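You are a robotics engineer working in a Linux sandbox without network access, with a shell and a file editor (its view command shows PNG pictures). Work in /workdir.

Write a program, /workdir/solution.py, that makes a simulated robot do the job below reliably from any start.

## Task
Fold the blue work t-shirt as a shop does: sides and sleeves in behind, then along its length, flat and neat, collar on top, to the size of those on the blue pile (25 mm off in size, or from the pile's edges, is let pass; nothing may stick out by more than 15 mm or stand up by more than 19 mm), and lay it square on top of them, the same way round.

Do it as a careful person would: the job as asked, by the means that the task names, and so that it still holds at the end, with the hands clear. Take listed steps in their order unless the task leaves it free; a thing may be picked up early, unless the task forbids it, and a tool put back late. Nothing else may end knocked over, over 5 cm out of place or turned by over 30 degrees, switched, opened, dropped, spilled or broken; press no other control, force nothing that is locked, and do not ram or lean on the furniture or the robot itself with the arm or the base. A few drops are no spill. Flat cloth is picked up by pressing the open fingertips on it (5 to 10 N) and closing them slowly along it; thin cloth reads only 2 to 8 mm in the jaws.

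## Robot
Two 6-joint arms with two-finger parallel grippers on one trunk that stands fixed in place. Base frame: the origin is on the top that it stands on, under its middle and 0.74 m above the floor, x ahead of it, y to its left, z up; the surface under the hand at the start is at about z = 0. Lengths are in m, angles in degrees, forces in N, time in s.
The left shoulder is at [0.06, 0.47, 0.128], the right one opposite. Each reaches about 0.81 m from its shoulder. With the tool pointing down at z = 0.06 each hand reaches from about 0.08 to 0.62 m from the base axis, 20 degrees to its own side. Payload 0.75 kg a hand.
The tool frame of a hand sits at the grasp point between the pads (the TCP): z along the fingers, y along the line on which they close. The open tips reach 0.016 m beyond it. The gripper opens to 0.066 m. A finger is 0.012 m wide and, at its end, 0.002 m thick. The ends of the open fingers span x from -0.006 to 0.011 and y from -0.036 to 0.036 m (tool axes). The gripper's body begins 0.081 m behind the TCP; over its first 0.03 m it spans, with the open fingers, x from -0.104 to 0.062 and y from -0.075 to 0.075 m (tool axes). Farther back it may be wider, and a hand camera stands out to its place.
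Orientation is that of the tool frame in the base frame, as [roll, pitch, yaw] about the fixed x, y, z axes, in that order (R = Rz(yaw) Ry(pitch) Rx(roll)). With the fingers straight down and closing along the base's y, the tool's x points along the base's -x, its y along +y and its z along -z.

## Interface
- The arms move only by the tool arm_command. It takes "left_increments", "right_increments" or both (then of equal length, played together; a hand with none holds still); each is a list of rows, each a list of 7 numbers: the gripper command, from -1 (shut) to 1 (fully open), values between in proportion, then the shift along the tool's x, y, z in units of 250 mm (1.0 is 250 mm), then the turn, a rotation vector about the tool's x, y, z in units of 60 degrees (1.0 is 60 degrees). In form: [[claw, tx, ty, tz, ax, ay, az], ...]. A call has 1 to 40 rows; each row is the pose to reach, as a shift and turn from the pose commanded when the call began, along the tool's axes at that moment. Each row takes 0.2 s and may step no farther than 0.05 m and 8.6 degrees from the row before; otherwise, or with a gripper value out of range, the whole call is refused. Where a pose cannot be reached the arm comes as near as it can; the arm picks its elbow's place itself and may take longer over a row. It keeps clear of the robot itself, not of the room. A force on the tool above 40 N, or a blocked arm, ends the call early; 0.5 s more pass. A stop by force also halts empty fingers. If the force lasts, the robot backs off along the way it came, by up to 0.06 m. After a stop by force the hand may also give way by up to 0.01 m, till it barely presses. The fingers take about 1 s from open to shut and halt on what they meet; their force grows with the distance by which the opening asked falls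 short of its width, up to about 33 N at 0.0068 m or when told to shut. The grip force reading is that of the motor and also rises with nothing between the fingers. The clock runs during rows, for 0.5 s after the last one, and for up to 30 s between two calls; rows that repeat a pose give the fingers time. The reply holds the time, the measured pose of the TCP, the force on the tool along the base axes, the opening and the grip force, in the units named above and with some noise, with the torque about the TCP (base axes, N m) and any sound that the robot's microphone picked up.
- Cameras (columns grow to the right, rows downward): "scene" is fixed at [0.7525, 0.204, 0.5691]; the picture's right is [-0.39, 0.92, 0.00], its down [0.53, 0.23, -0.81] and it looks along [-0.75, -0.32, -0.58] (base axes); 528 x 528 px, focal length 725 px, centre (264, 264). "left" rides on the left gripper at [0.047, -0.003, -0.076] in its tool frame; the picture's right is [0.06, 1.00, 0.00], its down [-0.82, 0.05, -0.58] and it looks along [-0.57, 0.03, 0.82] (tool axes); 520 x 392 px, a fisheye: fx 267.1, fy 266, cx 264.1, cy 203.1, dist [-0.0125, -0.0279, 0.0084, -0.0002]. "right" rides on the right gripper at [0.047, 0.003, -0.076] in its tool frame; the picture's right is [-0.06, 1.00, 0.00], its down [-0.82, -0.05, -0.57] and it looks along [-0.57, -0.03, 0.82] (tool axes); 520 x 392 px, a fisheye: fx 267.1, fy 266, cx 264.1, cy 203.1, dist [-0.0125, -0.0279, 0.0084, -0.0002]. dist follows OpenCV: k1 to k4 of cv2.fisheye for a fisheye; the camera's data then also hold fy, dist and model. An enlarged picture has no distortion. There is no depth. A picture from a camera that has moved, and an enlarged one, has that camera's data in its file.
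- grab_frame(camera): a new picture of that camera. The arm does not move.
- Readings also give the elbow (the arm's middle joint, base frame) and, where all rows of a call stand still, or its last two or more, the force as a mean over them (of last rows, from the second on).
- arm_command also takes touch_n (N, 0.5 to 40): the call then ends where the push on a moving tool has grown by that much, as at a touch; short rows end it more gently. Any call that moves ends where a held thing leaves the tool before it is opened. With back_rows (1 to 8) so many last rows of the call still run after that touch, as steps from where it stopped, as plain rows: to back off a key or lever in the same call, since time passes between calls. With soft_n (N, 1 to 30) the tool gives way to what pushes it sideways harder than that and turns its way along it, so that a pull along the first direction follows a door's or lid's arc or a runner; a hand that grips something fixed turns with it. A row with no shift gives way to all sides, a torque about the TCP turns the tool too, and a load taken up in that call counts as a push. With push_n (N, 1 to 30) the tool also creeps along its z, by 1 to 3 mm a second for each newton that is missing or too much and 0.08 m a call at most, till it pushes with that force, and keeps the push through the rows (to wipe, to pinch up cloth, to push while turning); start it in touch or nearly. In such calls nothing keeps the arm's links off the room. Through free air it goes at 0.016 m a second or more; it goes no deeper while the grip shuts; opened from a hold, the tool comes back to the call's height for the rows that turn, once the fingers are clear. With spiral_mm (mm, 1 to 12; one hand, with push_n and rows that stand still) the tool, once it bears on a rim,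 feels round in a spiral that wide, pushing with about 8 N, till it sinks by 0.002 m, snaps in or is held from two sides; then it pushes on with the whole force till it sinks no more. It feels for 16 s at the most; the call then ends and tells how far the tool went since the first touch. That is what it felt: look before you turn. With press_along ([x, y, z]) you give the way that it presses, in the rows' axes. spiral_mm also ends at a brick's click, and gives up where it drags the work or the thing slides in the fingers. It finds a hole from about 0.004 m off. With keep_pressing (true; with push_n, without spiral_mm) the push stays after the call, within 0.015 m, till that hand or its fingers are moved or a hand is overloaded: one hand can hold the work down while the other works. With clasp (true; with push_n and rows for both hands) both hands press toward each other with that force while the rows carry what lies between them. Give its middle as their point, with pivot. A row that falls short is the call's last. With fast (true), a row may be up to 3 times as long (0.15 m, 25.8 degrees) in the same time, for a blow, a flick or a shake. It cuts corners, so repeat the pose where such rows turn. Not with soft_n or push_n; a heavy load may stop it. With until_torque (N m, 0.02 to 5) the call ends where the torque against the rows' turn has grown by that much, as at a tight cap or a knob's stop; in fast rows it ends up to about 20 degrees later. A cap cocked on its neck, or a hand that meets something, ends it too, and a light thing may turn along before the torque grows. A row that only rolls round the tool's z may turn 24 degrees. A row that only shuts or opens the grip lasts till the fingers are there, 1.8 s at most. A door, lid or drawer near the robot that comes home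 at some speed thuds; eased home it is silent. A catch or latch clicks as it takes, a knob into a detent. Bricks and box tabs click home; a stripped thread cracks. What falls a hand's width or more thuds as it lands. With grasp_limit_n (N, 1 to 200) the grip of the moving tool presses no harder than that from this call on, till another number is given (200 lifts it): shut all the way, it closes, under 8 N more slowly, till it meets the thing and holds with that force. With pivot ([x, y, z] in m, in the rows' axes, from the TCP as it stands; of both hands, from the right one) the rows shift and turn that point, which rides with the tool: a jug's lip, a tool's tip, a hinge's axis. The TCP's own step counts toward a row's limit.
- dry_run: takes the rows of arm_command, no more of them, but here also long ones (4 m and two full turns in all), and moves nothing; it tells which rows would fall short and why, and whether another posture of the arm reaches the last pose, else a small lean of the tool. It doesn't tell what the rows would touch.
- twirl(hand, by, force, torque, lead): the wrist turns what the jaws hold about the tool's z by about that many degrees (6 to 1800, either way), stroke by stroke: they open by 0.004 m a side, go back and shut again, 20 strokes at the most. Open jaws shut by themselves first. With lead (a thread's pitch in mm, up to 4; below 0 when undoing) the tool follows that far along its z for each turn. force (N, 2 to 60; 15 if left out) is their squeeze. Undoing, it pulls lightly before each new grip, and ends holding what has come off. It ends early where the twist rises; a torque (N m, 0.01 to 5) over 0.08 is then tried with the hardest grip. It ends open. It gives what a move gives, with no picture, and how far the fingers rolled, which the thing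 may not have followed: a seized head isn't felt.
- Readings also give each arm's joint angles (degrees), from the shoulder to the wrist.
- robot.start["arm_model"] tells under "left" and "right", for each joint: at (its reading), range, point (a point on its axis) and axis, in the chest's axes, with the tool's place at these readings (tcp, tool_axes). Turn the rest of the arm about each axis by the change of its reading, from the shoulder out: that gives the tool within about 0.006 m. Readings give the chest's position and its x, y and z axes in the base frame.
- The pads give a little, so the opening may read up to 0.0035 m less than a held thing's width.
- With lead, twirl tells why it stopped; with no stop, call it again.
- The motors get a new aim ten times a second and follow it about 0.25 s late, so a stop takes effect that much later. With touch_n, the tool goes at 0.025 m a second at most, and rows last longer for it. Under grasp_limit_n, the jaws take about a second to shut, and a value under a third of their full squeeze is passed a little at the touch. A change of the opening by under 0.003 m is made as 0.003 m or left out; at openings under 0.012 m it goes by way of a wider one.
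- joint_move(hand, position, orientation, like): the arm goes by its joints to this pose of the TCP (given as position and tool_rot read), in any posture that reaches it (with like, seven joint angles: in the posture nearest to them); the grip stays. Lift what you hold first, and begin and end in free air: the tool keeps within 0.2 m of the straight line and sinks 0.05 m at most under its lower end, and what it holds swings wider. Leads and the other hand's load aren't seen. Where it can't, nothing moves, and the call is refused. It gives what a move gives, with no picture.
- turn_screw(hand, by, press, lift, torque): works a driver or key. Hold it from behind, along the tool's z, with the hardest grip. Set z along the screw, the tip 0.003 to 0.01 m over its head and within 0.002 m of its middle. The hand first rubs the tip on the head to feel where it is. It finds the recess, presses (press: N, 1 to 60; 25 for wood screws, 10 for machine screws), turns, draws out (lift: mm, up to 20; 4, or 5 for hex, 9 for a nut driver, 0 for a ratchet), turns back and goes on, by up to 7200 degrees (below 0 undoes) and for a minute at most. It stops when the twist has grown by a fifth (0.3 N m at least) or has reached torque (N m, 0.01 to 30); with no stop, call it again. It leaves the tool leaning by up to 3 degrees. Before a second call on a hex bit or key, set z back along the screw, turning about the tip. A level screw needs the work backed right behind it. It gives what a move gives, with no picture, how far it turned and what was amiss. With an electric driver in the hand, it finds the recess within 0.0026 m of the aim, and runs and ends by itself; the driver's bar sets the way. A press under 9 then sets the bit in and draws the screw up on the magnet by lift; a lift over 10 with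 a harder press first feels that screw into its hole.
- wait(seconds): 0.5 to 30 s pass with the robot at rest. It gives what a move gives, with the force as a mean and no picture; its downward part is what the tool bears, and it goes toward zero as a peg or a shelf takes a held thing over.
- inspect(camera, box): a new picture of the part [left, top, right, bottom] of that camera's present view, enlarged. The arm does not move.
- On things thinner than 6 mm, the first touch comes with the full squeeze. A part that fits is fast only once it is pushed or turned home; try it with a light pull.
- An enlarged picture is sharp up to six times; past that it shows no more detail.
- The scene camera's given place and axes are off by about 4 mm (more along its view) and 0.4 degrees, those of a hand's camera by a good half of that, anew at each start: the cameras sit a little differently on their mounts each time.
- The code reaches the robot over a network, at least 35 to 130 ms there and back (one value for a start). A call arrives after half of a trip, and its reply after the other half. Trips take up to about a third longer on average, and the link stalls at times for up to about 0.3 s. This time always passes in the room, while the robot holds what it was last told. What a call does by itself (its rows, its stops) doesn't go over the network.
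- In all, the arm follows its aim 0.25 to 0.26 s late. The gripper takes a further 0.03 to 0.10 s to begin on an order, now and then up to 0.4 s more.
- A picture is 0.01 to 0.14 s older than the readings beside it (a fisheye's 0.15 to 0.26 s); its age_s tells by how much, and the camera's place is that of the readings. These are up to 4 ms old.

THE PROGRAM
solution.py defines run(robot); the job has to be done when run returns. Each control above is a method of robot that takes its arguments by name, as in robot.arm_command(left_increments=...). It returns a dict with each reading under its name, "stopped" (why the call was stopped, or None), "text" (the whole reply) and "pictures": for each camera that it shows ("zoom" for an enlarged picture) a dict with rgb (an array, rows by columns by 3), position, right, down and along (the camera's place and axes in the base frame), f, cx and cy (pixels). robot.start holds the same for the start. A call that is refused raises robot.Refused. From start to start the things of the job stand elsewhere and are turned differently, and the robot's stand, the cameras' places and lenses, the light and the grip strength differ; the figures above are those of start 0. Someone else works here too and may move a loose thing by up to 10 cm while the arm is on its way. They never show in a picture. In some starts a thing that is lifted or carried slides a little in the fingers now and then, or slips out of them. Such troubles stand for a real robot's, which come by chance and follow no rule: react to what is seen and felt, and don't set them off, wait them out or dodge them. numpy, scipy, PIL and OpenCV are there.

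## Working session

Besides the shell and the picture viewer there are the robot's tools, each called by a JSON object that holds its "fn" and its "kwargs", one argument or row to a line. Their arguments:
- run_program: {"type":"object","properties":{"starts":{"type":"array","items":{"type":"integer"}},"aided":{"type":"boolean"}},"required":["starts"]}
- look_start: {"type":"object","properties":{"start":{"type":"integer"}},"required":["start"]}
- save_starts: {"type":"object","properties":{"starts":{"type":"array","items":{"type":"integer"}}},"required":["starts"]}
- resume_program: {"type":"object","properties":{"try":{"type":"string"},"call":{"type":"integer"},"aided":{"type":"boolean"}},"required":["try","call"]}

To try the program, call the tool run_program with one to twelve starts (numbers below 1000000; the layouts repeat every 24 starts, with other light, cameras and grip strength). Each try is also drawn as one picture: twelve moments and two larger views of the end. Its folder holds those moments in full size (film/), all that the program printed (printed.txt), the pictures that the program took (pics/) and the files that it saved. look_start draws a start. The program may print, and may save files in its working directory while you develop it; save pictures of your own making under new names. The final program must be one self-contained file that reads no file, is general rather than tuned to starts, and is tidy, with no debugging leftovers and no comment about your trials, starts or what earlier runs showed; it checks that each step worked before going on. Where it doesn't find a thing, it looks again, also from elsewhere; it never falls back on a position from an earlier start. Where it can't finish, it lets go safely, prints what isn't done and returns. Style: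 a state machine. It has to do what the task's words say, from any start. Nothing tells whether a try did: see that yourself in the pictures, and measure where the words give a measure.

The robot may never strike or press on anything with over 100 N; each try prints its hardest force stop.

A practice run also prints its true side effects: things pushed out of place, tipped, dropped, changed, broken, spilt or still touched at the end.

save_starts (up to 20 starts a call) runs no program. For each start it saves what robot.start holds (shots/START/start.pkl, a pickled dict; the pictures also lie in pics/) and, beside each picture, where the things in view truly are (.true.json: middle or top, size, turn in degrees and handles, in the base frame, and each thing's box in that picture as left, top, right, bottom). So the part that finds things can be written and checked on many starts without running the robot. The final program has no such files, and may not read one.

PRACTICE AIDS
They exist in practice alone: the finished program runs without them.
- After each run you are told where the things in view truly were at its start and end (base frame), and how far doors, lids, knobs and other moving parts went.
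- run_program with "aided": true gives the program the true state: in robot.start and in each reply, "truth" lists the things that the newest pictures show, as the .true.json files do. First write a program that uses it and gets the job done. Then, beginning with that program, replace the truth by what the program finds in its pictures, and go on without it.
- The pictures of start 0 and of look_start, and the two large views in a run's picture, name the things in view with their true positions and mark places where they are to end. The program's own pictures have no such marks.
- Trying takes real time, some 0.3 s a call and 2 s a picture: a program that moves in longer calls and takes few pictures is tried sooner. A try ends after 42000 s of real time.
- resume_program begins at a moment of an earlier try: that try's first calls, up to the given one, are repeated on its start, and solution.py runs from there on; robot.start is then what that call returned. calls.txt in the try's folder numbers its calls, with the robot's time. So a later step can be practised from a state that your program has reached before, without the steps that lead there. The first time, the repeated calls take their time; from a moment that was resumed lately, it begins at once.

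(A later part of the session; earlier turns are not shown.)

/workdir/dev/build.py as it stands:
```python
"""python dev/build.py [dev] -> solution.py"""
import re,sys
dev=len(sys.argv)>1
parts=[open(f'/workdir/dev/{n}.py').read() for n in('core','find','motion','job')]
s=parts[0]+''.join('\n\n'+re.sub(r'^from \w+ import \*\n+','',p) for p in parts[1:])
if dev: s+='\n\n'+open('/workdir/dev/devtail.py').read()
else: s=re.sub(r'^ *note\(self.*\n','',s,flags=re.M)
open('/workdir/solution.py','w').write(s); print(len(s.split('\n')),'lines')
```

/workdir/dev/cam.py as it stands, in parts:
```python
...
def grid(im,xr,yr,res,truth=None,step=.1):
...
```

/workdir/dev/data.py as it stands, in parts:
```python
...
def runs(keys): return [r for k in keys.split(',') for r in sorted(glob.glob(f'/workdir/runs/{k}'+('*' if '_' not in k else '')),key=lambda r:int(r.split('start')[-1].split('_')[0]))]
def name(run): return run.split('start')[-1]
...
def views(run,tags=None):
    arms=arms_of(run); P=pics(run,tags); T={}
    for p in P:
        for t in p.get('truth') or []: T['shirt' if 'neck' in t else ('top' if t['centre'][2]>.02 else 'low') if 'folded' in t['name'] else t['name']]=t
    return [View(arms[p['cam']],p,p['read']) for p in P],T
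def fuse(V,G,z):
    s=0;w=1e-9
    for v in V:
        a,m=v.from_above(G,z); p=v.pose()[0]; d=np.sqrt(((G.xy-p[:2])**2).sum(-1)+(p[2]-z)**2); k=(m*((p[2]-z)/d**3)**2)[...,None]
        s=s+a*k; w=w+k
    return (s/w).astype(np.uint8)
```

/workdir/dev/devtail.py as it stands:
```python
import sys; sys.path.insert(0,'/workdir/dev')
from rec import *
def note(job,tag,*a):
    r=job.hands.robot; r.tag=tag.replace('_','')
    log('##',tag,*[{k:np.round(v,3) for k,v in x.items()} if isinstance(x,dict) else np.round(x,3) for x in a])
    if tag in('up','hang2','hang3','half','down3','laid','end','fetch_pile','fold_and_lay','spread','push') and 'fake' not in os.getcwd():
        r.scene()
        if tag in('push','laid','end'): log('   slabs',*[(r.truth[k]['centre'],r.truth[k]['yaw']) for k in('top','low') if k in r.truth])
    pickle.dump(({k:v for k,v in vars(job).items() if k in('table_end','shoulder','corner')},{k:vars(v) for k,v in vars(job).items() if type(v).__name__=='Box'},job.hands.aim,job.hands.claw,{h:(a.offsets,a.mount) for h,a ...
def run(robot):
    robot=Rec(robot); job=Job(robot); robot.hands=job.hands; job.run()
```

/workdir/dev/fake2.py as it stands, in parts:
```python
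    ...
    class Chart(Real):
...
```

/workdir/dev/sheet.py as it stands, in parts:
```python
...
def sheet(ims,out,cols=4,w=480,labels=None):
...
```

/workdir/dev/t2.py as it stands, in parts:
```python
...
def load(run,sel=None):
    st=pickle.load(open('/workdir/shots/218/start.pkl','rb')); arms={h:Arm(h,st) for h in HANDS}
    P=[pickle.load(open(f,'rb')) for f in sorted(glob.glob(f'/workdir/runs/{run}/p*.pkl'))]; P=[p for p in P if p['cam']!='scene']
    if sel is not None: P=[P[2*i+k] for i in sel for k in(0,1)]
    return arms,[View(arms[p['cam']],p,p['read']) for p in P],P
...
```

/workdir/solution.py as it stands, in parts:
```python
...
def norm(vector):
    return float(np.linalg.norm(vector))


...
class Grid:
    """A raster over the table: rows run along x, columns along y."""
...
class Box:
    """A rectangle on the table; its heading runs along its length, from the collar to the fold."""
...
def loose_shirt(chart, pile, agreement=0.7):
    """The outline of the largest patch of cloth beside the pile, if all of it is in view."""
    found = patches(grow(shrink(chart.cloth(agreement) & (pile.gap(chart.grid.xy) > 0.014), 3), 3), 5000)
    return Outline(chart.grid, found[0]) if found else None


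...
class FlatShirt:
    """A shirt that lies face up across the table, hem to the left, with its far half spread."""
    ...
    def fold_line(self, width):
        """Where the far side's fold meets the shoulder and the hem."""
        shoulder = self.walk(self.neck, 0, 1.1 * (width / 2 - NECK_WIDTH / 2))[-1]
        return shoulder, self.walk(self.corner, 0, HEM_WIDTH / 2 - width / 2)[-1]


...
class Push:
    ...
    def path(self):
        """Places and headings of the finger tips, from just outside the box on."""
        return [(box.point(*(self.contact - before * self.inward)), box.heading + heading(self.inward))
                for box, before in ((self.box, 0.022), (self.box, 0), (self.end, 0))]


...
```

{"fn": "run_program", "kwargs": {
  "starts": [24,25,74,28,29,31,179,38,41,43,46,47],
  "aided": true
}}

```text
start 24: the program ran to its end; ended at 322 s after 239 calls; force stops 0; side effects: crew pile was pushed out of place; crew shirt is still touched; picture: runs/024_start24/film.png
truly, at the start (base frame, m): blue work t-shirt middle [0.36, -0.041, 0.021], its own corners (two of the hem, then the upper outer ends) [[0.582, 0.141, 0.012], [0.514, -0.009, 0.002], [0.292, -0.217, 0.008], [0.379, 0.031, 0.035]], the middle of its top edge [0.323, -0.238, 0.002], 23% lying open; folded blue work t-shirt middle [0.388, 0.42, 0.029], turned 89.0 degrees; folded blue work t-shirt middle [0.371, 0.419, 0.009], turned 86.0 degrees
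truly, at the end (base frame, m): blue work t-shirt middle [0.313, -0.339, 0.009], its own corners (two of the hem, then the upper outer ends) [[0.547, 0.009, 0.002], [0.205, -0.019, 0.017], [0.209, -0.477, 0.001], [0.423, -0.539, 0.001]], the middle of its top edge [0.255, -0.622, 0.002], 67% lying open; folded blue work t-shirt middle [0.337, 0.177, 0.029], turned 89.0 degrees; folded blue work t-shirt middle [0.323, 0.188, 0.009], turned 88.0 degrees
Not done: the step 'fold_sides' did not work

start 25: the program ran to its end; ended at 394 s after 262 calls; force stops 0; side effects: crew pile was pushed out of place; crew shirt is still touched; picture: runs/024_start25/film.png
truly, at the start (base frame, m): blue work t-shirt middle [0.394, -0.159, 0.021], its own corners (two of the hem, then the upper outer ends) [[0.595, 0.046, 0.012], [0.543, -0.11, 0.002], [0.346, -0.341, 0.008], [0.405, -0.085, 0.035]], the middle of its top edge [0.379, -0.359, 0.002], 23% lying open
truly, at the end (base frame, m): blue work t-shirt middle [0.32, -0.367, 0.009], its own corners (two of the hem, then the upper outer ends) [[0.548, -0.017, 0.004], [0.223, -0.044, 0.01], [0.222, -0.506, 0.001], [0.431, -0.555, 0.001]], the middle of its top edge [0.293, -0.665, 0.002], 68% lying open; folded blue work t-shirt middle [0.338, 0.166, 0.029], turned 91.0 degrees; folded blue work t-shirt middle [0.322, 0.178, 0.009], turned 89.0 degrees
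Not done: the step 'fold_sides' did not work

start 74: the program ran to its end; ended at 258 s after 177 calls; force stops 0; side effects: crew pile was pushed out of place; picture: runs/024_start74/film.png
truly, at the start (base frame, m): blue work t-shirt middle [0.35, -0.206, 0.021], its own corners (two of the hem, then the upper outer ends) [[0.51, 0.032, 0.012], [0.488, -0.131, 0.002], [0.335, -0.394, 0.008], [0.347, -0.131, 0.035]], the middle of its top edge [0.371, -0.405, 0.002], 23% lying open; folded blue work t-shirt middle [0.347, 0.246, 0.029], turned 102.0 degrees; folded blue work t-shirt middle [0.334, 0.234, 0.009], turned 100.0 degrees
truly, at the end (base frame, m): blue work t-shirt middle [0.174, 0.187, 0.075], its own corners (two of the hem, then the upper outer ends) [[0.197, 0.165, 0.041], [0.205, 0.277, 0.04], [0.178, 0.18, 0.046], [0.161, 0.172, 0.04]], the middle of its top edge [0.133, 0.2, 0.033], 12% lying open; folded blue work t-shirt middle [0.323, 0.167, 0.029], turned 90.0 degrees; folded blue work t-shirt middle [0.314, 0.172, 0.009], turned 91.0 degrees
Not done: the shirt was lost from a hand (stopped in row 2 (left hand): the arm was blocked (upper arm on something outside); the commanded pose is now the measured one)

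start 28: the program ran to its end; ended at 290 s after 198 calls; force stops 0; side effects: crew pile was pushed out of place; crew shirt is still touched; picture: runs/024_start28/film.png
truly, at the start (base frame, m): blue work t-shirt middle [0.377, 0.007, 0.021], its own corners (two of the hem, then the upper outer ends) [[0.539, 0.243, 0.012], [0.515, 0.081, 0.002], [0.361, -0.181, 0.008], [0.374, 0.081, 0.035]], the middle of its top edge [0.396, -0.193, 0.002], 23% lying open
truly, at the end (base frame, m): blue work t-shirt middle [0.301, -0.272, 0.008], its own corners (two of the hem, then the upper outer ends) [[0.465, 0.051, 0.002], [0.173, 0.089, 0.007], [0.195, -0.414, 0.001], [0.429, -0.495, 0.001]], the middle of its top edge [0.214, -0.563, 0.002], 66% lying open; folded blue work t-shirt middle [0.316, 0.25, 0.029], turned 77.0 degrees; folded blue work t-shirt middle [0.31, 0.274, 0.009], turned 80.0 degrees
Not done: the pile could not be pushed into place

start 29: the program ran to its end; ended at 471 s after 354 calls; force stops 6, the hardest at 48 N; side effects: crew pile was pushed out of place; crew pile was pushed out of place; crew shirt is still touched; picture: runs/024_start29/film.png
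truly, at the start (base frame, m): blue work t-shirt middle [0.324, -0.014, 0.021], its own corners (two of the hem, then the upper outer ends) [[0.427, 0.254, 0.012], [0.442, 0.091, 0.002], [0.353, -0.2, 0.008], [0.305, 0.058, 0.035]], the middle of its top edge [0.39, -0.203, 0.002], 23% lying open
truly, at the end (base frame, m): blue work t-shirt middle [0.359, 0.451, 0.049], its own corners (two of the hem, then the upper outer ends) [[0.306, 0.362, 0.041], [0.231, 0.502, 0.011], [0.281, 0.449, 0.042], [0.265, 0.347, 0.041]], the middle of its top edge [0.174, 0.408, 0.041], 29% lying open; folded blue work t-shirt middle [0.363, 0.408, 0.029], turned 109.0 degrees; folded blue work t-shirt middle [0.331, 0.347, 0.009], turned 115.0 degrees
Not done: the pile was not found

start 31: the program ran to its end; ended at 254 s after 181 calls; force stops 0; side effects: crew pile was pushed out of place; picture: runs/024_start31/film.png
truly, at the start (base frame, m): blue work t-shirt middle [0.324, -0.201, 0.021], its own corners (two of the hem, then the upper outer ends) [[0.496, 0.028, 0.012], [0.466, -0.133, 0.002], [0.3, -0.389, 0.008], [0.325, -0.127, 0.035]], the middle of its top edge [0.335, -0.402, 0.002], 23% lying open; folded blue work t-shirt middle [0.292, 0.234, 0.029], turned 81.0 degrees; folded blue work t-shirt middle [0.276, 0.234, 0.009], turned 79.0 degrees
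truly, at the end (base frame, m): blue work t-shirt middle [0.175, 0.206, 0.071], its own corners (two of the hem, then the upper outer ends) [[0.2, 0.157, 0.041], [0.21, 0.302, 0.04], [0.21, 0.225, 0.048], [0.159, 0.216, 0.04]], the middle of its top edge [0.145, 0.204, 0.028], 14% lying open; folded blue work t-shirt middle [0.329, 0.171, 0.029], turned 83.0 degrees; folded blue work t-shirt middle [0.31, 0.189, 0.009], turned 82.0 degrees
Not done: the shirt was lost from a hand (stopped in row 2 (left hand): the arm was blocked (upper arm on something outside); the commanded pose is now the measured one)

start 179: the program ran to its end; ended at 337 s after 225 calls; force stops 0; side effects: crew pile was pushed out of place; crew shirt is still touched; picture: runs/024_start179/film.png
truly, at the start (base frame, m): blue work t-shirt middle [0.317, -0.177, 0.021], its own corners (two of the hem, then the upper outer ends) [[0.507, 0.038, 0.012], [0.463, -0.121, 0.002], [0.277, -0.361, 0.008], [0.323, -0.103, 0.035]], the middle of its top edge [0.311, -0.378, 0.002], 23% lying open; folded blue work t-shirt middle [0.368, 0.313, 0.029], turned 71.0 degrees; folded blue work t-shirt middle [0.354, 0.304, 0.009], turned 69.0 degrees
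truly, at the end (base frame, m): blue work t-shirt middle [0.307, -0.34, 0.01], its own corners (two of the hem, then the upper outer ends) [[0.51, -0.019, 0.002], [0.196, 0.019, 0.008], [0.201, -0.486, 0.001], [0.427, -0.572, 0.001]], the middle of its top edge [0.24, -0.637, 0.002], 65% lying open; folded blue work t-shirt middle [0.338, 0.196, 0.029], turned 90.0 degrees; folded blue work t-shirt middle [0.318, 0.213, 0.009], turned 86.0 degrees
Not done: the step 'fold_sides' did not work

start 38: the program ran to its end; ended at 344 s after 240 calls; force stops 0; side effects: none; picture: runs/024_start38/film.png
truly, at the start (base frame, m): blue work t-shirt middle [0.347, -0.236, 0.021], its own corners (two of the hem, then the upper outer ends) [[0.593, -0.089, 0.012], [0.504, -0.227, 0.002], [0.254, -0.4, 0.008], [0.376, -0.168, 0.035]], the middle of its top edge [0.282, -0.426, 0.002], 23% lying open; folded blue work t-shirt middle [0.319, 0.23, 0.029], turned 85.0 degrees; folded blue work t-shirt middle [0.302, 0.233, 0.009], turned 82.0 degrees
truly, at the end (base frame, m): blue work t-shirt middle [0.191, 0.205, 0.073], its own corners (two of the hem, then the upper outer ends) [[0.199, 0.18, 0.041], [0.22, 0.272, 0.041], [0.221, 0.291, 0.048], [0.189, 0.159, 0.04]], the middle of its top edge [0.161, 0.22, 0.041], 15% lying open; folded blue work t-shirt middle [0.319, 0.173, 0.029], turned 85.0 degrees; folded blue work t-shirt middle [0.302, 0.19, 0.009], turned 82.0 degrees
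Not done: the shirt was lost from a hand (stopped in row 20 (left hand): the arm was blocked (upper arm on something outside); the commanded pose is now the measured one)

start 41: the program ran to its end; ended at 282 s after 186 calls; force stops 0; side effects: crew pile was pushed out of place; picture: runs/024_start41/film.png
truly, at the start (base frame, m): blue work t-shirt middle [0.348, -0.252, 0.021], its own corners (two of the hem, then the upper outer ends) [[0.606, -0.127, 0.012], [0.505, -0.256, 0.002], [0.241, -0.407, 0.008], [0.383, -0.186, 0.035]], the middle of its top edge [0.266, -0.435, 0.002], 23% lying open; folded blue work t-shirt middle [0.363, 0.292, 0.029], turned 85.0 degrees; folded blue work t-shirt middle [0.346, 0.295, 0.009], turned 83.0 degrees
truly, at the end (base frame, m): blue work t-shirt middle [0.194, 0.21, 0.075], its own corners (two of the hem, then the upper outer ends) [[0.233, 0.152, 0.041], [0.225, 0.315, 0.035], [0.195, 0.234, 0.04], [0.188, 0.215, 0.042]], the middle of its top edge [0.16, 0.207, 0.041], 13% lying open; folded blue work t-shirt middle [0.341, 0.168, 0.029], turned 88.0 degrees; folded blue work t-shirt middle [0.325, 0.184, 0.009], turned 86.0 degrees
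Not done: the shirt was lost from a hand (stopped in row 2 (left hand): the arm was blocked (upper arm on something outside); the commanded pose is now the measured one)

start 43: the program ran to its end; ended at 337 s after 239 calls; force stops 0; side effects: crew pile was pushed out of place; crew shirt is still touched; picture: runs/024_start43/film.png
truly, at the start (base frame, m): blue work t-shirt middle [0.373, -0.006, 0.021], its own corners (two of the hem, then the upper outer ends) [[0.606, 0.161, 0.012], [0.529, 0.016, 0.002], [0.294, -0.178, 0.008], [0.396, 0.064, 0.035]], the middle of its top edge [0.324, -0.201, 0.002], 23% lying open; folded blue work t-shirt middle [0.362, 0.41, 0.029], turned 79.0 degrees; folded blue work t-shirt middle [0.346, 0.408, 0.009], turned 77.0 degrees
truly, at the end (base frame, m): blue work t-shirt middle [0.319, -0.376, 0.009], its own corners (two of the hem, then the upper outer ends) [[0.537, -0.025, 0.002], [0.18, -0.066, 0.019], [0.213, -0.515, 0.001], [0.409, -0.567, 0.001]], the middle of its top edge [0.276, -0.661, 0.002], 66% lying open; folded blue work t-shirt middle [0.326, 0.185, 0.029], turned 83.0 degrees; folded blue work t-shirt middle [0.309, 0.205, 0.009], turned 82.0 degrees
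Not done: the step 'fold_sides' did not work

start 46: the program ran to its end; ended at 331 s after 234 calls; force stops 0; side effects: none; picture: runs/024_start46/film.png
truly, at the start (base frame, m): blue work t-shirt middle [0.408, -0.001, 0.021], its own corners (two of the hem, then the upper outer ends) [[0.596, 0.216, 0.012], [0.554, 0.057, 0.002], [0.372, -0.186, 0.008], [0.414, 0.073, 0.035]], the middle of its top edge [0.406, -0.202, 0.002], 23% lying open; worktop oil bottle middle [0.545, -0.825, 0.052], turned 90.0 degrees
truly, at the end (base frame, m): blue work t-shirt middle [0.369, 0.549, 0.053], its own corners (two of the hem, then the upper outer ends) [[0.289, 0.485, 0.041], [0.279, 0.656, 0.039], [0.271, 0.598, 0.044], [0.269, 0.465, 0.043]], the middle of its top edge [0.196, 0.569, 0.041], 32% lying open; folded blue work t-shirt middle [0.352, 0.519, 0.029], turned 95.0 degrees; folded blue work t-shirt middle [0.337, 0.514, 0.009], turned 93.0 degrees

start 47: the program ran to its end; ended at 326 s after 217 calls; force stops 0; side effects: crew shirt is still touched; picture: runs/024_start47/film.png
truly, at the start (base frame, m): blue work t-shirt middle [0.361, -0.145, 0.021], its own corners (two of the hem, then the upper outer ends) [[0.605, 0.006, 0.012], [0.517, -0.133, 0.002], [0.27, -0.31, 0.008], [0.389, -0.076, 0.035]], the middle of its top edge [0.298, -0.335, 0.002], 23% lying open; folded blue work t-shirt middle [0.329, 0.21, 0.029], turned 81.0 degrees; folded blue work t-shirt middle [0.313, 0.21, 0.009], turned 79.0 degrees
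truly, at the end (base frame, m): blue work t-shirt middle [0.315, -0.359, 0.008], its own corners (two of the hem, then the upper outer ends) [[0.539, 0.001, 0.006], [0.21, -0.057, 0.017], [0.224, -0.506, 0.001], [0.418, -0.535, 0.003]], the middle of its top edge [0.291, -0.653, 0.002], 68% lying open; folded blue work t-shirt middle [0.33, 0.176, 0.029], turned 84.0 degrees; folded blue work t-shirt middle [0.312, 0.19, 0.009], turned 81.0 degrees
Not done: the step 'fold_sides' did not work
```

```bash
cd /workdir
for s in 24 25 179 43 47 74 46; do echo == $s; grep -A4 "## side" runs/024_start$s/log.txt | grep -v "^--" | cut -c1-150 | head -5 | sed -n '1p;4,5p'; done; cat > /tmp/a.py <<'E'
import sys; sys.path.insert(0,'/workdir/dev')
from data import *
ims=[];L=[]
for r in runs('024'):
    V,T=views(r,'up'); xr,yr=(.08,.64),(-.75,.2); G=Grid(xr,yr,.002)
    st=pickle.load(open(glob.glob(r+'/s*_fetch_pile.pk')[0],'rb')); O=loose_shirt(Chart(V,.003),Box(**st[1]['pile'])); F=FlatShirt(O)
    im=cam.grid(fuse(V,G,.003),xr,yr,.002,[T['shirt']]); px=lambda q:tuple(np.rint((np.array(q[:2])-G.origin)/G.cell).astype(int)[::-1].tolist())
    cv2.polylines(im,[np.array([px(p) for p in O.points])],True,(255,255,0))
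    for p in F.fold_line(.283): cv2.circle(im,px(p),3,(255,0,0),-1)
    for i in (F.neck,F.corner): cv2.circle(im,px(O.points[i]),4,(255,0,255),1)
    ims.append(im); L.append(name(r)+' %.3f'%norm(O.points[F.neck]-O.points[F.corner]))
sheet(ims,'viz/s.png',3,500,L)
E
python /tmp/a.py
```

```text
== 24
## side [ 0.367 -0.598] [ 0.451 -0.009]
[132 t=176.5 real=3111] side L[ 0.451 -0.007  0.018] F[-4  4 16] w0.0000 R[ 0.371 -0.599  0.018] F[0 0 9] w0.0070 
[133 t=177.7 real=3142] side L[ 0.451 -0.007  0.017] F[-1  0 12] w0.0300 R[ 0.372 -0.599  0.018] F[ 0  0 10] w0.0294 
== 25
## side [ 0.379 -0.627] [ 0.452 -0.029]
[159 t=234.9 real=2929] side L[ 0.46  -0.021  0.027] F[-10  11  18] w0.0000 R[ 0.387 -0.63   0.018] F[ 1 -2 18] w0.0034 
[160 t=237.0 real=2969] side L[ 0.46  -0.021  0.028] F[-5  7 19] w0.0299 R[ 0.387 -0.631  0.018] F[ 2 -1  5] w0.0299 
== 179
## side [ 0.343 -0.625] [ 0.431 -0.025]
[140 t=193.7 real=2682] side L[ 0.433 -0.019  0.02 ] F[-13  12  16] w0.0000 R[ 0.357 -0.627  0.018] F[-3  2  5] w0.0038 
[141 t=196.2 real=2737] side L[ 0.433 -0.019  0.021] F[ 1 -2  2] w0.0300 R[ 0.357 -0.627  0.018] F[-3  2  6] w0.0293 
== 43
## side [ 0.381 -0.622] [ 0.453 -0.035]
[132 t=183.2 real=3273] side L[ 0.461 -0.032  0.029] F[-10   8  18] w0.0000 R[ 0.377 -0.628  0.019] F[ 0  0 13] w0.0059 
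[133 t=184.4 real=3303] side L[ 0.461 -0.032  0.029] F[-10  10  20] w0.0300 R[ 0.378 -0.627  0.018] F[ 0  0 12] w0.0294 
== 47
## side [ 0.39  -0.621] [ 0.446 -0.014]
[140 t=195.8 real=3023] side L[ 0.448 -0.007  0.025] F[-8  7 20] w0.0000 R[ 0.392 -0.624  0.018] F[-2  0 15] w0.0032 
[141 t=198.0 real=3103] side L[ 0.449 -0.008  0.028] F[0 0 2] w0.0301 R[ 0.393 -0.623  0.018] F[-2  0 14] w0.0294 
== 74
## side [ 0.377 -0.629] [ 0.424 -0.018]
[141 t=199.5 real=3185] side L[ 0.415 -0.025  0.015] F[1 0 8] w0.0072 R[ 0.37  -0.624  0.018] F[ 4 -1  9] w0.0062 
[142 t=204.1 real=3318] side L[0.362 0.219 0.521] F[ 0 -2 -6] w0.0032 R[ 0.351 -0.401  0.517] F[-1  1 -4] w0.0032 
== 46
## side [ 0.352 -0.591] [0.444 0.007]
[132 t=183.6 real=3382] side L[0.447 0.009 0.015] F[-12  10  15] w0.0019 R[ 0.356 -0.594  0.018] F[-2  0 10] w0.0053 
[133 t=188.2 real=3498] side L[0.37  0.218 0.528] F[ 7 -7 12] w0.0019 R[ 0.364 -0.402  0.524] F[ 8  1 12] w0.0046 
```

View /workdir/viz/s.png

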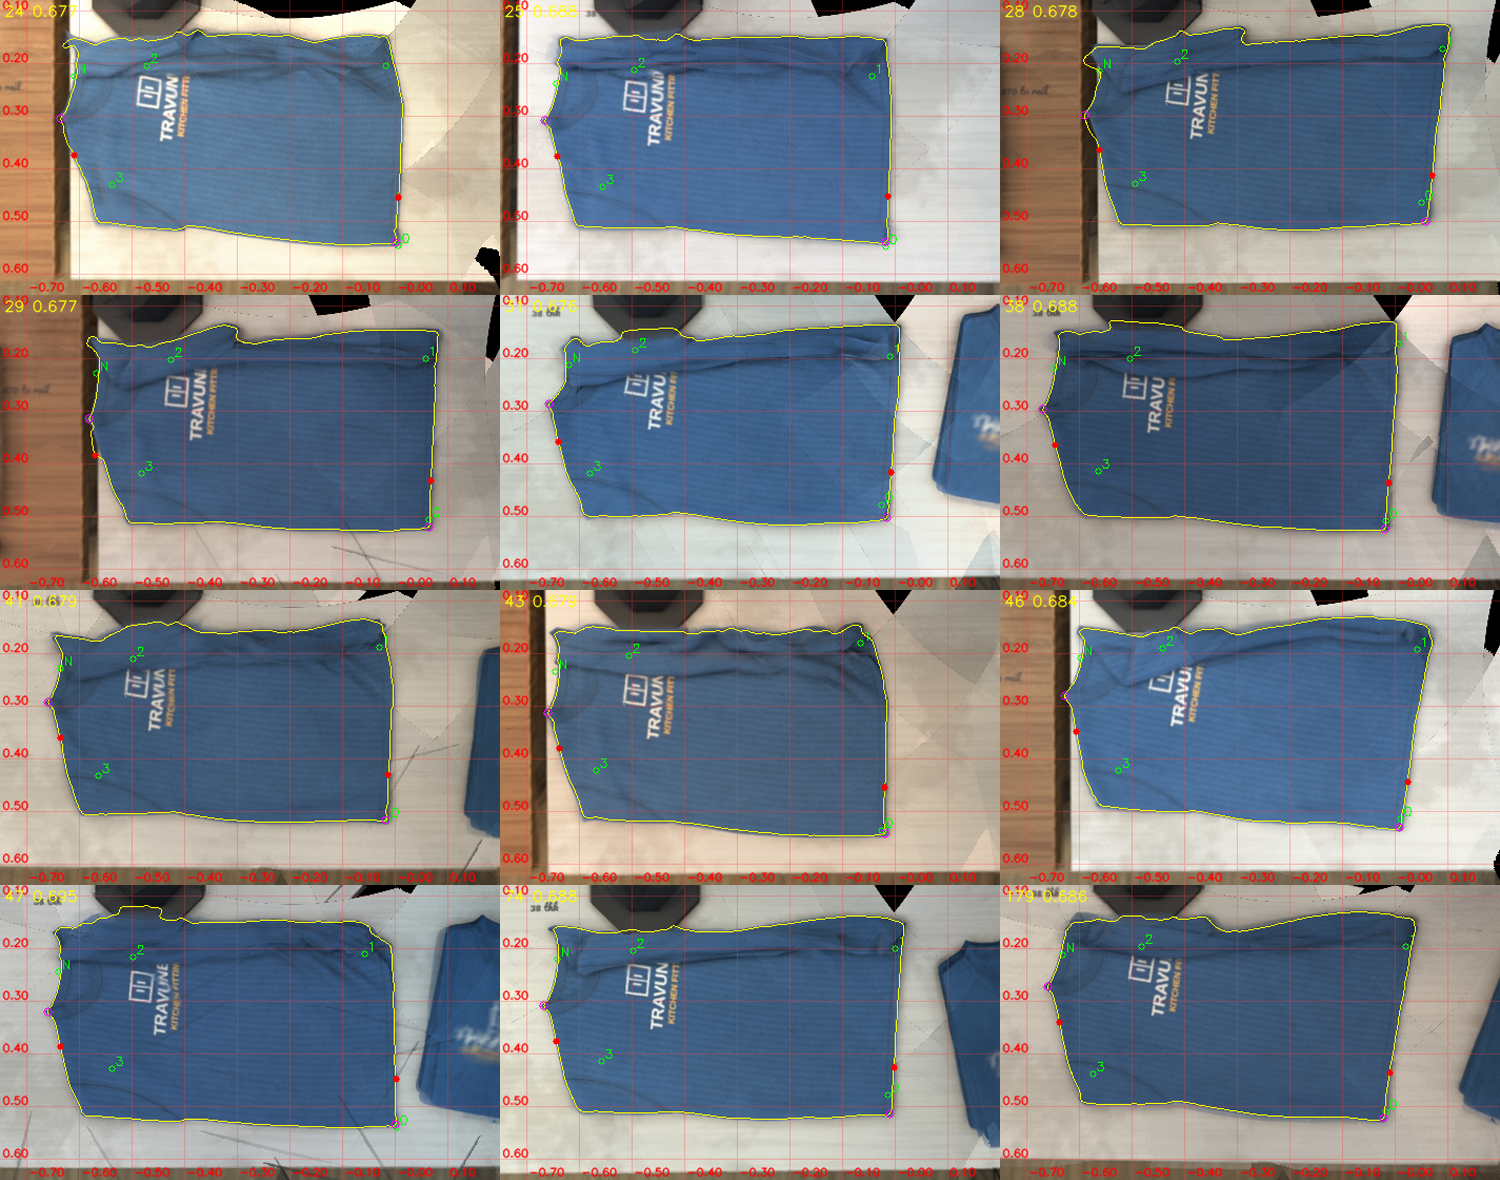

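```bash
cd /workdir; cat > /tmp/a.py <<'E'
import sys; sys.path.insert(0,'/workdir/dev')
from data import *
import collections
for r in runs('024'):
    H=pickle.load(open(r+'/hist.pkl','rb'))
    for n,tag,rd in H:
        if rd['stopped']: print(name(r),n,tag,rd['stopped'][:95],rd['left_position'],rd['left_elbow'],rd['left_joint angles'][:4])
    E=np.array([rd['left_elbow'] for n,t,rd in H if not rd['stopped']]); 
    print(name(r),'elbow ymax',E[E[:,1].argmax()],'xmin',E[E[:,0].argmin()],'lean side',[round(np.degrees(np.arccos(-Rotation.from_euler('xyz',rd['left_tool_rot'],degrees=True).as_matrix()[2,2]))) for n,t,rd in H if t=='side'][:1])
import re
for s in (46,41):
    T=collections.OrderedDict(); last=(0,0)
    for l in open(f'runs/024_start{s}/log.txt'):
        m=re.match(r'\[\d+ t=([\d.]+) real=(\d+)\] (\w+)',l)
        if m: t=(float(m[1]),int(m[2])); a=T.setdefault(m[3],[0,0]); a[0]+=t[0]-last[0]; a[1]+=t[1]-last[1]; last=t
    print(s,{k:(round(v[0]),v[1]) for k,v in T.items()})
E
python /tmp/a.py; for s in 28 46 41; do echo == $s; grep "## p[ul]\|slabs" runs/024_start$s/log.txt | cut -c1-110; done
```

```text
24 elbow ymax [0.026 0.513 0.429] xmin [-0.003  0.495  0.426] lean side [43]
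25 elbow ymax [0.161 0.515 0.413] xmin [-0.002  0.495  0.426] lean side [48]
28 elbow ymax [0.212 0.581 0.369] xmin [-0.003  0.496  0.426] lean side []
29 216 push stopped in row 10 (left hand): the force on the tool passed its limit at 43 N (the readings are [0.3225, 0.166, 0.0459] [0.1739, 0.323, 0.3708] [52.0, 26.2, 0.0, 90.1]
29 217 push stopped in row 4 (left hand): the force on the tool passed its limit at 48 N (the readings are  [0.3298, 0.1863, 0.0492] [0.1701, 0.341, 0.3831] [49.6, 22.3, 0.0, 95.5]
29 239 push stopped in row 7 (left hand): the force on the tool passed its limit at 44 N (the readings are  [0.3502, 0.1855, 0.0347] [0.1932, 0.3242, 0.362] [47.7, 29.0, 0.0, 88.2]
29 240 push stopped in row 4 (left hand): the force on the tool passed its limit at 40 N (the readings are  [0.3467, 0.2021, 0.0405] [0.184, 0.3391, 0.3749] [46.4, 24.9, 0.0, 93.5]
29 266 push stopped in row 3 (left hand): the force on the tool passed its limit at 47 N (the readings are  [0.3141, 0.1969, 0.0538] [0.1709, 0.3342, 0.3791] [50.7, 23.8, 0.0, 93.8]
29 267 push stopped in row 6 (left hand): the force on the tool passed its limit at 45 N (the readings are  [0.2816, 0.3198, 0.0576] [0.1121, 0.421, 0.425] [43.2, 2.4, 0.0, 124.1]
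29 elbow ymax [0.216 0.601 0.356] xmin [-0.053  0.536  0.404] lean side [11]
31 178 hang3 stopped in row 2 (left hand): the arm was blocked (upper arm on something outside); the command [0.193, 0.2831, 0.4254] [0.0081, 0.5409, 0.4211] [53.9, -28.0, 0.0, 79.5]
31 elbow ymax [0.008 0.541 0.421] xmin [-0.004  0.496  0.426] lean side [37]
38 237 strip stopped in row 20 (left hand): the arm was blocked (upper arm on something outside); the comman [0.1913, 0.28, 0.4358] [0.016, 0.5369, 0.423] [57.1, -26.4, 0.0, 76.1]
38 elbow ymax [0.016 0.537 0.423] xmin [-0.005  0.496  0.426] lean side [47]
41 183 hang3 stopped in row 2 (left hand): the arm was blocked (upper arm on something outside); the command [0.1941, 0.2801, 0.4282] [0.0089, 0.5411, 0.4209] [54.3, -27.8, 0.0, 79.1]
41 elbow ymax [0.009 0.541 0.421] xmin [-0.003  0.496  0.426] lean side [48]
43 elbow ymax [0.024 0.514 0.429] xmin [-0.002  0.496  0.426] lean side [48]
46 elbow ymax [-0.018  0.56   0.41 ] xmin [-0.019  0.516  0.42 ] lean side [42]
47 elbow ymax [0.025 0.513 0.429] xmin [-0.004  0.497  0.426] lean side [47]
74 174 hang3 stopped in row 2 (left hand): the arm was blocked (upper arm on something outside); the command [0.1788, 0.2629, 0.4286] [0.0238, 0.5401, 0.4241] [62.8, -26.0, 0.0, 77.5]
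74 elbow ymax [0.024 0.539 0.424] xmin [-0.004  0.496  0.426] lean side [33]
179 elbow ymax [0.026 0.513 0.429] xmin [-0.002  0.495  0.426] lean side [44]
46 {'survey': (28, 38), 'spread': (31, 444), 'up': (35, 1055), 'fetchpile': (14, 348), 'push': (68, 1147), 'plan': (61, 279), 'side': (17, 479), 'hang2': (26, 351), 'strip': (19, 446), 'hang3': (3, 78), 'half': (3, 102), 'down3': (8, 108), 'laid': (15, 17), 'end': (2, 3)}
41 {'survey': (27, 36), 'slideheap': (44, 281), 'spread': (12, 240), 'up': (40, 1106), 'fetchpile': (11, 269), 'push': (41, 722), 'plan': (4, 75), 'side': (51, 1372), 'hang2': (27, 289), 'strip': (17, 326), 'hang3': (8, 99)}
== 28
## push [0.382 0.567] 5.957 [0.31  0.259] 0.0
   slabs ([0.386, 0.565, 0.029], 96.0) ([0.372, 0.553, 0.009], 93.0)
## plan [0 1] 0.068 [0.339 0.382] -0.506
## push [0.35  0.395] -0.025 [0.31  0.259] 0.0
   slabs ([0.353, 0.387, 0.029], 90.0) ([0.341, 0.397, 0.009], 89.0)
## plan [0 1] 0.043 [0.31  0.259] -0.569
## push [0.294 0.264] -20.531 [0.31  0.259] 0.0
   slabs ([0.295, 0.258, 0.029], 69.0) ([0.291, 0.263, 0.009], 68.0)
## plan [-1  0] -0.088 [0.31  0.259] -18.077
## push [0.312 0.256] -16.661 [0.31  0.259] 0.0
   slabs ([0.314, 0.252, 0.029], 73.0) ([0.309, 0.26, 0.009], 72.0)
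## plan [1 0] -0.022 [0.301 0.266] -13.924
## push [0.288 0.258] -16.774 [0.31  0.259] 0.0
   slabs ([0.283, 0.254, 0.029], 72.0) ([0.296, 0.266, 0.009], 74.0)
## plan [-1  0] -0.088 [0.31  0.259] -15.525
## push [0.312 0.256] -15.564 [0.31  0.259] 0.0
   slabs ([0.314, 0.252, 0.029], 74.0) ([0.309, 0.266, 0.009], 75.0)
## plan [1 0] -0.022 [0.301 0.266] -12.827
## push [0.287 0.26 ] -14.915 [0.31  0.259] 0.0
   slabs ([0.286, 0.254, 0.029], 73.0) ([0.293, 0.273, 0.009], 76.0)
## plan [-1  0] -0.088 [0.31  0.259] -12.616
== 46
## push [0.351 0.534] 0.87 [0.315 0.223] 0.0
   slabs ([0.356, 0.535, 0.029], 90.0) ([0.339, 0.531, 0.009], 87.0)
## plan [0 1] 0.018 [0.329 0.346] 0.871
## push [0.339 0.352] -4.608 [0.315 0.223] 0.0
   slabs ([0.344, 0.348, 0.029], 85.0) ([0.33, 0.364, 0.009], 83.0)
## plan [0 1] -0.006 [0.315 0.223] 0.612
## push [0.319 0.227] -1.949 [0.315 0.223] 0.0
   slabs ([0.322, 0.224, 0.029], 89.0) ([0.307, 0.236, 0.009], 85.0)
   slabs ([0.323, 0.223, 0.029], 88.0) ([0.307, 0.235, 0.009], 85.0)
## push [0.327 0.212] -7.554 [0.351 0.534] -5.13
   slabs ([0.323, 0.223, 0.029], 88.0) ([0.307, 0.235, 0.009], 85.0)
## plan [ 0 -1] -0.012 [0.341 0.402] -6.045
## push [0.378 0.412] -9.144 [0.351 0.534] -5.13
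   slabs ([0.36, 0.397, 0.029], 84.0) ([0.344, 0.406, 0.009], 82.0)
## plan [ 0 -1] -0.074 [0.351 0.534] -5.182
## push [0.356 0.536] 0.722 [0.351 0.534] -5.13
   slabs ([0.352, 0.519, 0.029], 95.0) ([0.337, 0.514, 0.009], 93.0)
   slabs ([0.352, 0.519, 0.029], 95.0) ([0.337, 0.514, 0.009], 93.0)
== 41
## push [0.364 0.289] -4.739 [0.329 0.175] -4.739
   slabs ([0.363, 0.292, 0.029], 85.0) ([0.346, 0.295, 0.009], 83.0)
## plan [0 1] 0.029 [0.329 0.175] -4.514
## push [0.338 0.177] -2.99 [0.329 0.175] -4.739
   slabs ([0.338, 0.172, 0.029], 88.0) ([0.323, 0.187, 0.009], 86.0)
```

View /workdir/runs/024_start46/film.png

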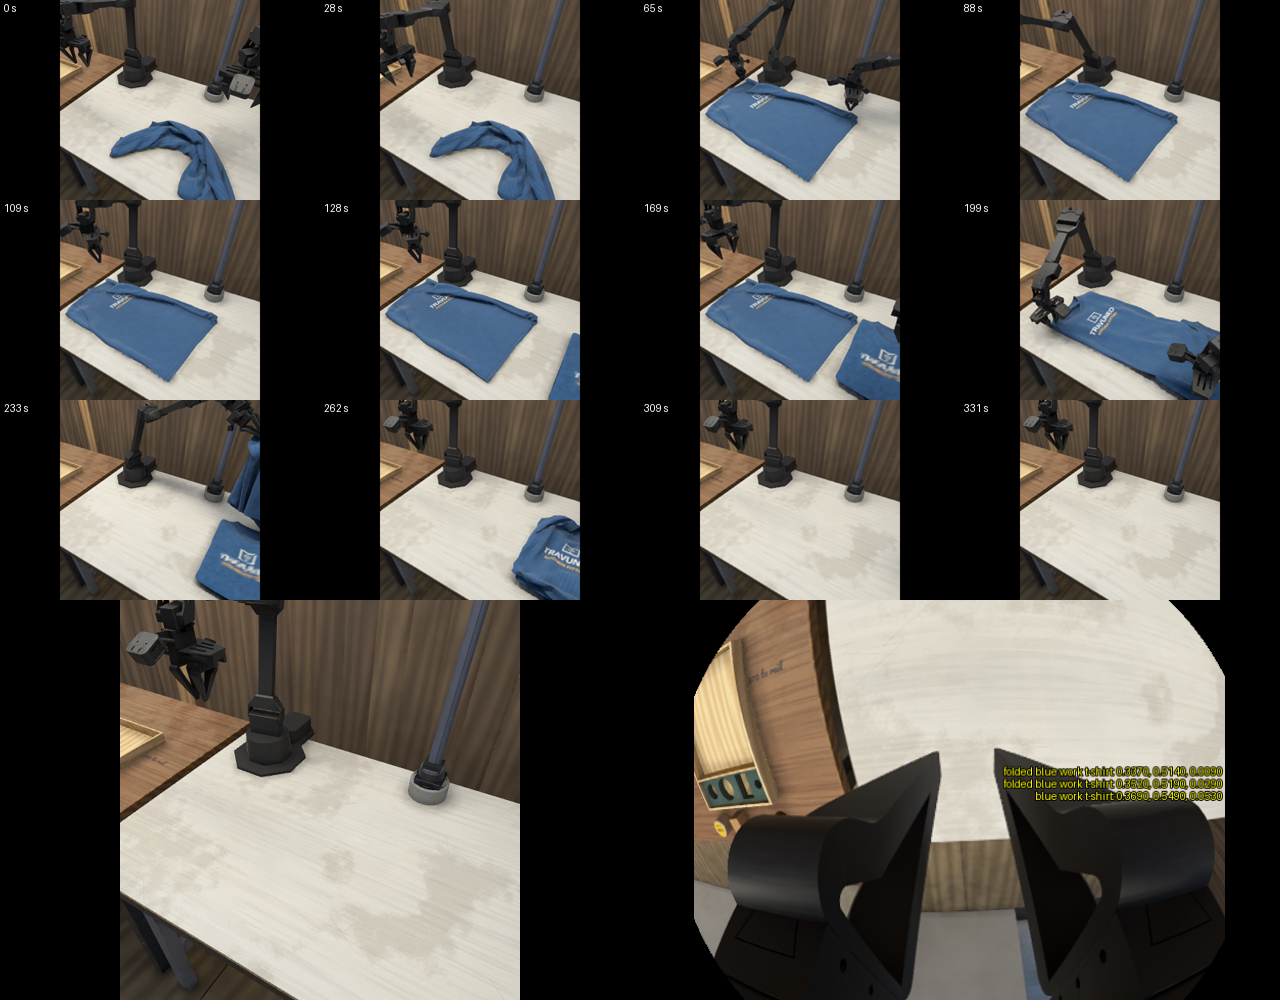

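```bash
cd /workdir; python - <<'E'
import re
last=(0,0);o=[]
for l in open('runs/024_start46/log.txt'):
    m=re.match(r'\[\d+ t=([\d.]+) real=(\d+)\] (\w+) (.)\[\s*\S+\s+\S+\s+(\S+?)\s*\]',l)
    if m: t=(float(m[1]),int(m[2])); o.append(f"{m[3][:3]}{m[4]}z{float(m[5]):.2f}:{t[0]-last[0]:.1f}/{t[1]-last[1]}"); last=t
print(' '.join(o[10:75]))
E
cat > /tmp/a.py <<'E'
import sys; sys.path.insert(0,'/workdir/dev')
from data import *
ims=[];L=[]
for r in runs('024'):
    V,T=views(r,'hang2')
    if not V: continue
    xr,yr=(.08,.6),(-.52,.42); G=Grid(xr,yr,.0015)
    ims.append(cam.grid(fuse(V,G,.01),xr,yr,.0015,list(T.values()))); L.append(name(r))
for r in runs('024_start29,024_start46'):
    V,T=views(r,'laid'); xr,yr=(.08,.6),(-.3,.64); G=Grid(xr,yr,.0015)
    ims.append(cam.grid(fuse(V,G,.05),xr,yr,.0015,list(T.values()))); L.append(name(r))
sheet(ims,'viz/s.png',3,600,L)
E
python /tmp/a.py; grep -h -A5 "## strip" runs/024_start{46,29,74}/log.txt | cut -c1-170 | grep "^##\|w0.00" | sed 's/np.float64//g;s/array//g'
```

```text
sprLz0.05:20.6/85 sprLz0.02:1.0/22 sprLz0.02:5.6/202 sprLz0.53:4.0/135 upLz0.09:4.3/154 upLz0.08:1.4/54 upLz0.29:2.3/92 upRz0.29:1.4/43 upRz0.29:1.9/40 upLz0.29:1.7/41 upRz0.29:2.3/68 upRz0.29:2.4/78 upRz0.29:2.1/68 upLz0.32:2.9/90 upRz0.29:2.2/67 upRz0.29:1.4/43 upRz0.29:2.7/81 upLz0.29:2.1/60 upRz0.29:1.7/40 upRz0.29:2.1/36 fetLz0.28:2.9/50 fetLz0.29:1.7/35 fetLz0.29:2.5/55 fetLz0.28:2.1/65 fetLz0.28:2.2/75 fetLz0.28:3.1/68 pusLz0.05:5.8/113 pusLz0.02:4.1/67 pusLz0.11:1.2/19 pusLz0.27:1.4/22 plaLz0.28:1.7/28 plaLz0.29:1.7/32 plaLz0.28:1.4/23 plaLz0.28:1.7/33 pusLz0.06:2.1/34 pusLz0.02:3.4/57 pusLz0.11:1.2/20 pusLz0.27:1.4/24 plaLz0.29:1.5/26 plaLz0.29:1.7/29 plaLz0.28:1.4/20 plaLz0.28:1.9/31 pusRz0.29:1.6/29 pusRz0.29:2.1/54 pusRz0.29:2.7/62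 pusLz0.29:2.5/42 pusRz0.29:2.1/41 pusLz0.28:2.2/39 pusLz0.31:2.5/44 pusRz0.29:1.6/27 pusRz0.29:2.1/36 pusRz0.29:2.2/40 pusRz0.29:3.1/53 pusLz0.29:1.9/33 pusRz0.29:2.2/56 sidLz0.04:6.0/164 sidLz0.01:1.0/28 sidLz0.01:5.6/171 sidLz0.53:4.6/116 hanLz0.34:3.3/76 hanLz0.07:4.2/150 hanLz0.07:0.8/33 hanLz0.07:2.0/67 hanLz0.26:1.8/11 hanRz0.28:1.1/1
## strip {'centre': ([ 0.335, -0.265]), 'heading': (91.33), 'length': (0.355), 'width': (0.304)} {'centre': ([0.321, 0.227]), 'hea
[157 t=226.3 real=4102] strip L[ 0.23  -0.09   0.022] F[-1  6  9] w0.0038 R[ 0.431 -0.068  0.018] F[-6 -6  6] w0.0041 
[158 t=228.5 real=4175] strip L[ 0.216 -0.049  0.251] F[ 1 -2 -5] w0.0036 R[ 0.414 -0.059  0.25 ] F[ 1  2 -5] w0.0038 
## strip {'centre': ([ 0.344, -0.243]), 'heading': (92.029), 'length': (0.358), 'width': (0.306)} {'centre': ([0.306, 0.243]), 'he
[172 t=237.6 real=3769] strip L[ 0.236 -0.054  0.021] F[-2  7  8] w0.0071 R[ 0.432 -0.053  0.019] F[ 6  6 13] w0.0065 
[173 t=239.7 real=3845] strip L[ 0.204 -0.011  0.269] F[ 2 -2 -5] w0.0068 R[ 0.414 -0.042  0.244] F[ 0  0 -4] w0.0048 
## strip {'centre': ([ 0.342, -0.26 ]), 'heading': (89.987), 'length': (0.351), 'width': (0.294)} {'centre': ([0.329, 0.174]), 'he
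[170 t=243.6 real=3794] strip L[ 0.243 -0.081  0.028] F[ 0 -8 11] w0.0066 R[ 0.429 -0.076  0.023] F[-1  0 12] w0.0068 
[171 t=245.8 real=3884] strip L[ 0.23  -0.038  0.249] F[ 1 -3 -4] w0.0062 R[ 0.41  -0.07   0.248] F[-1  0 -5] w0.0064 
```

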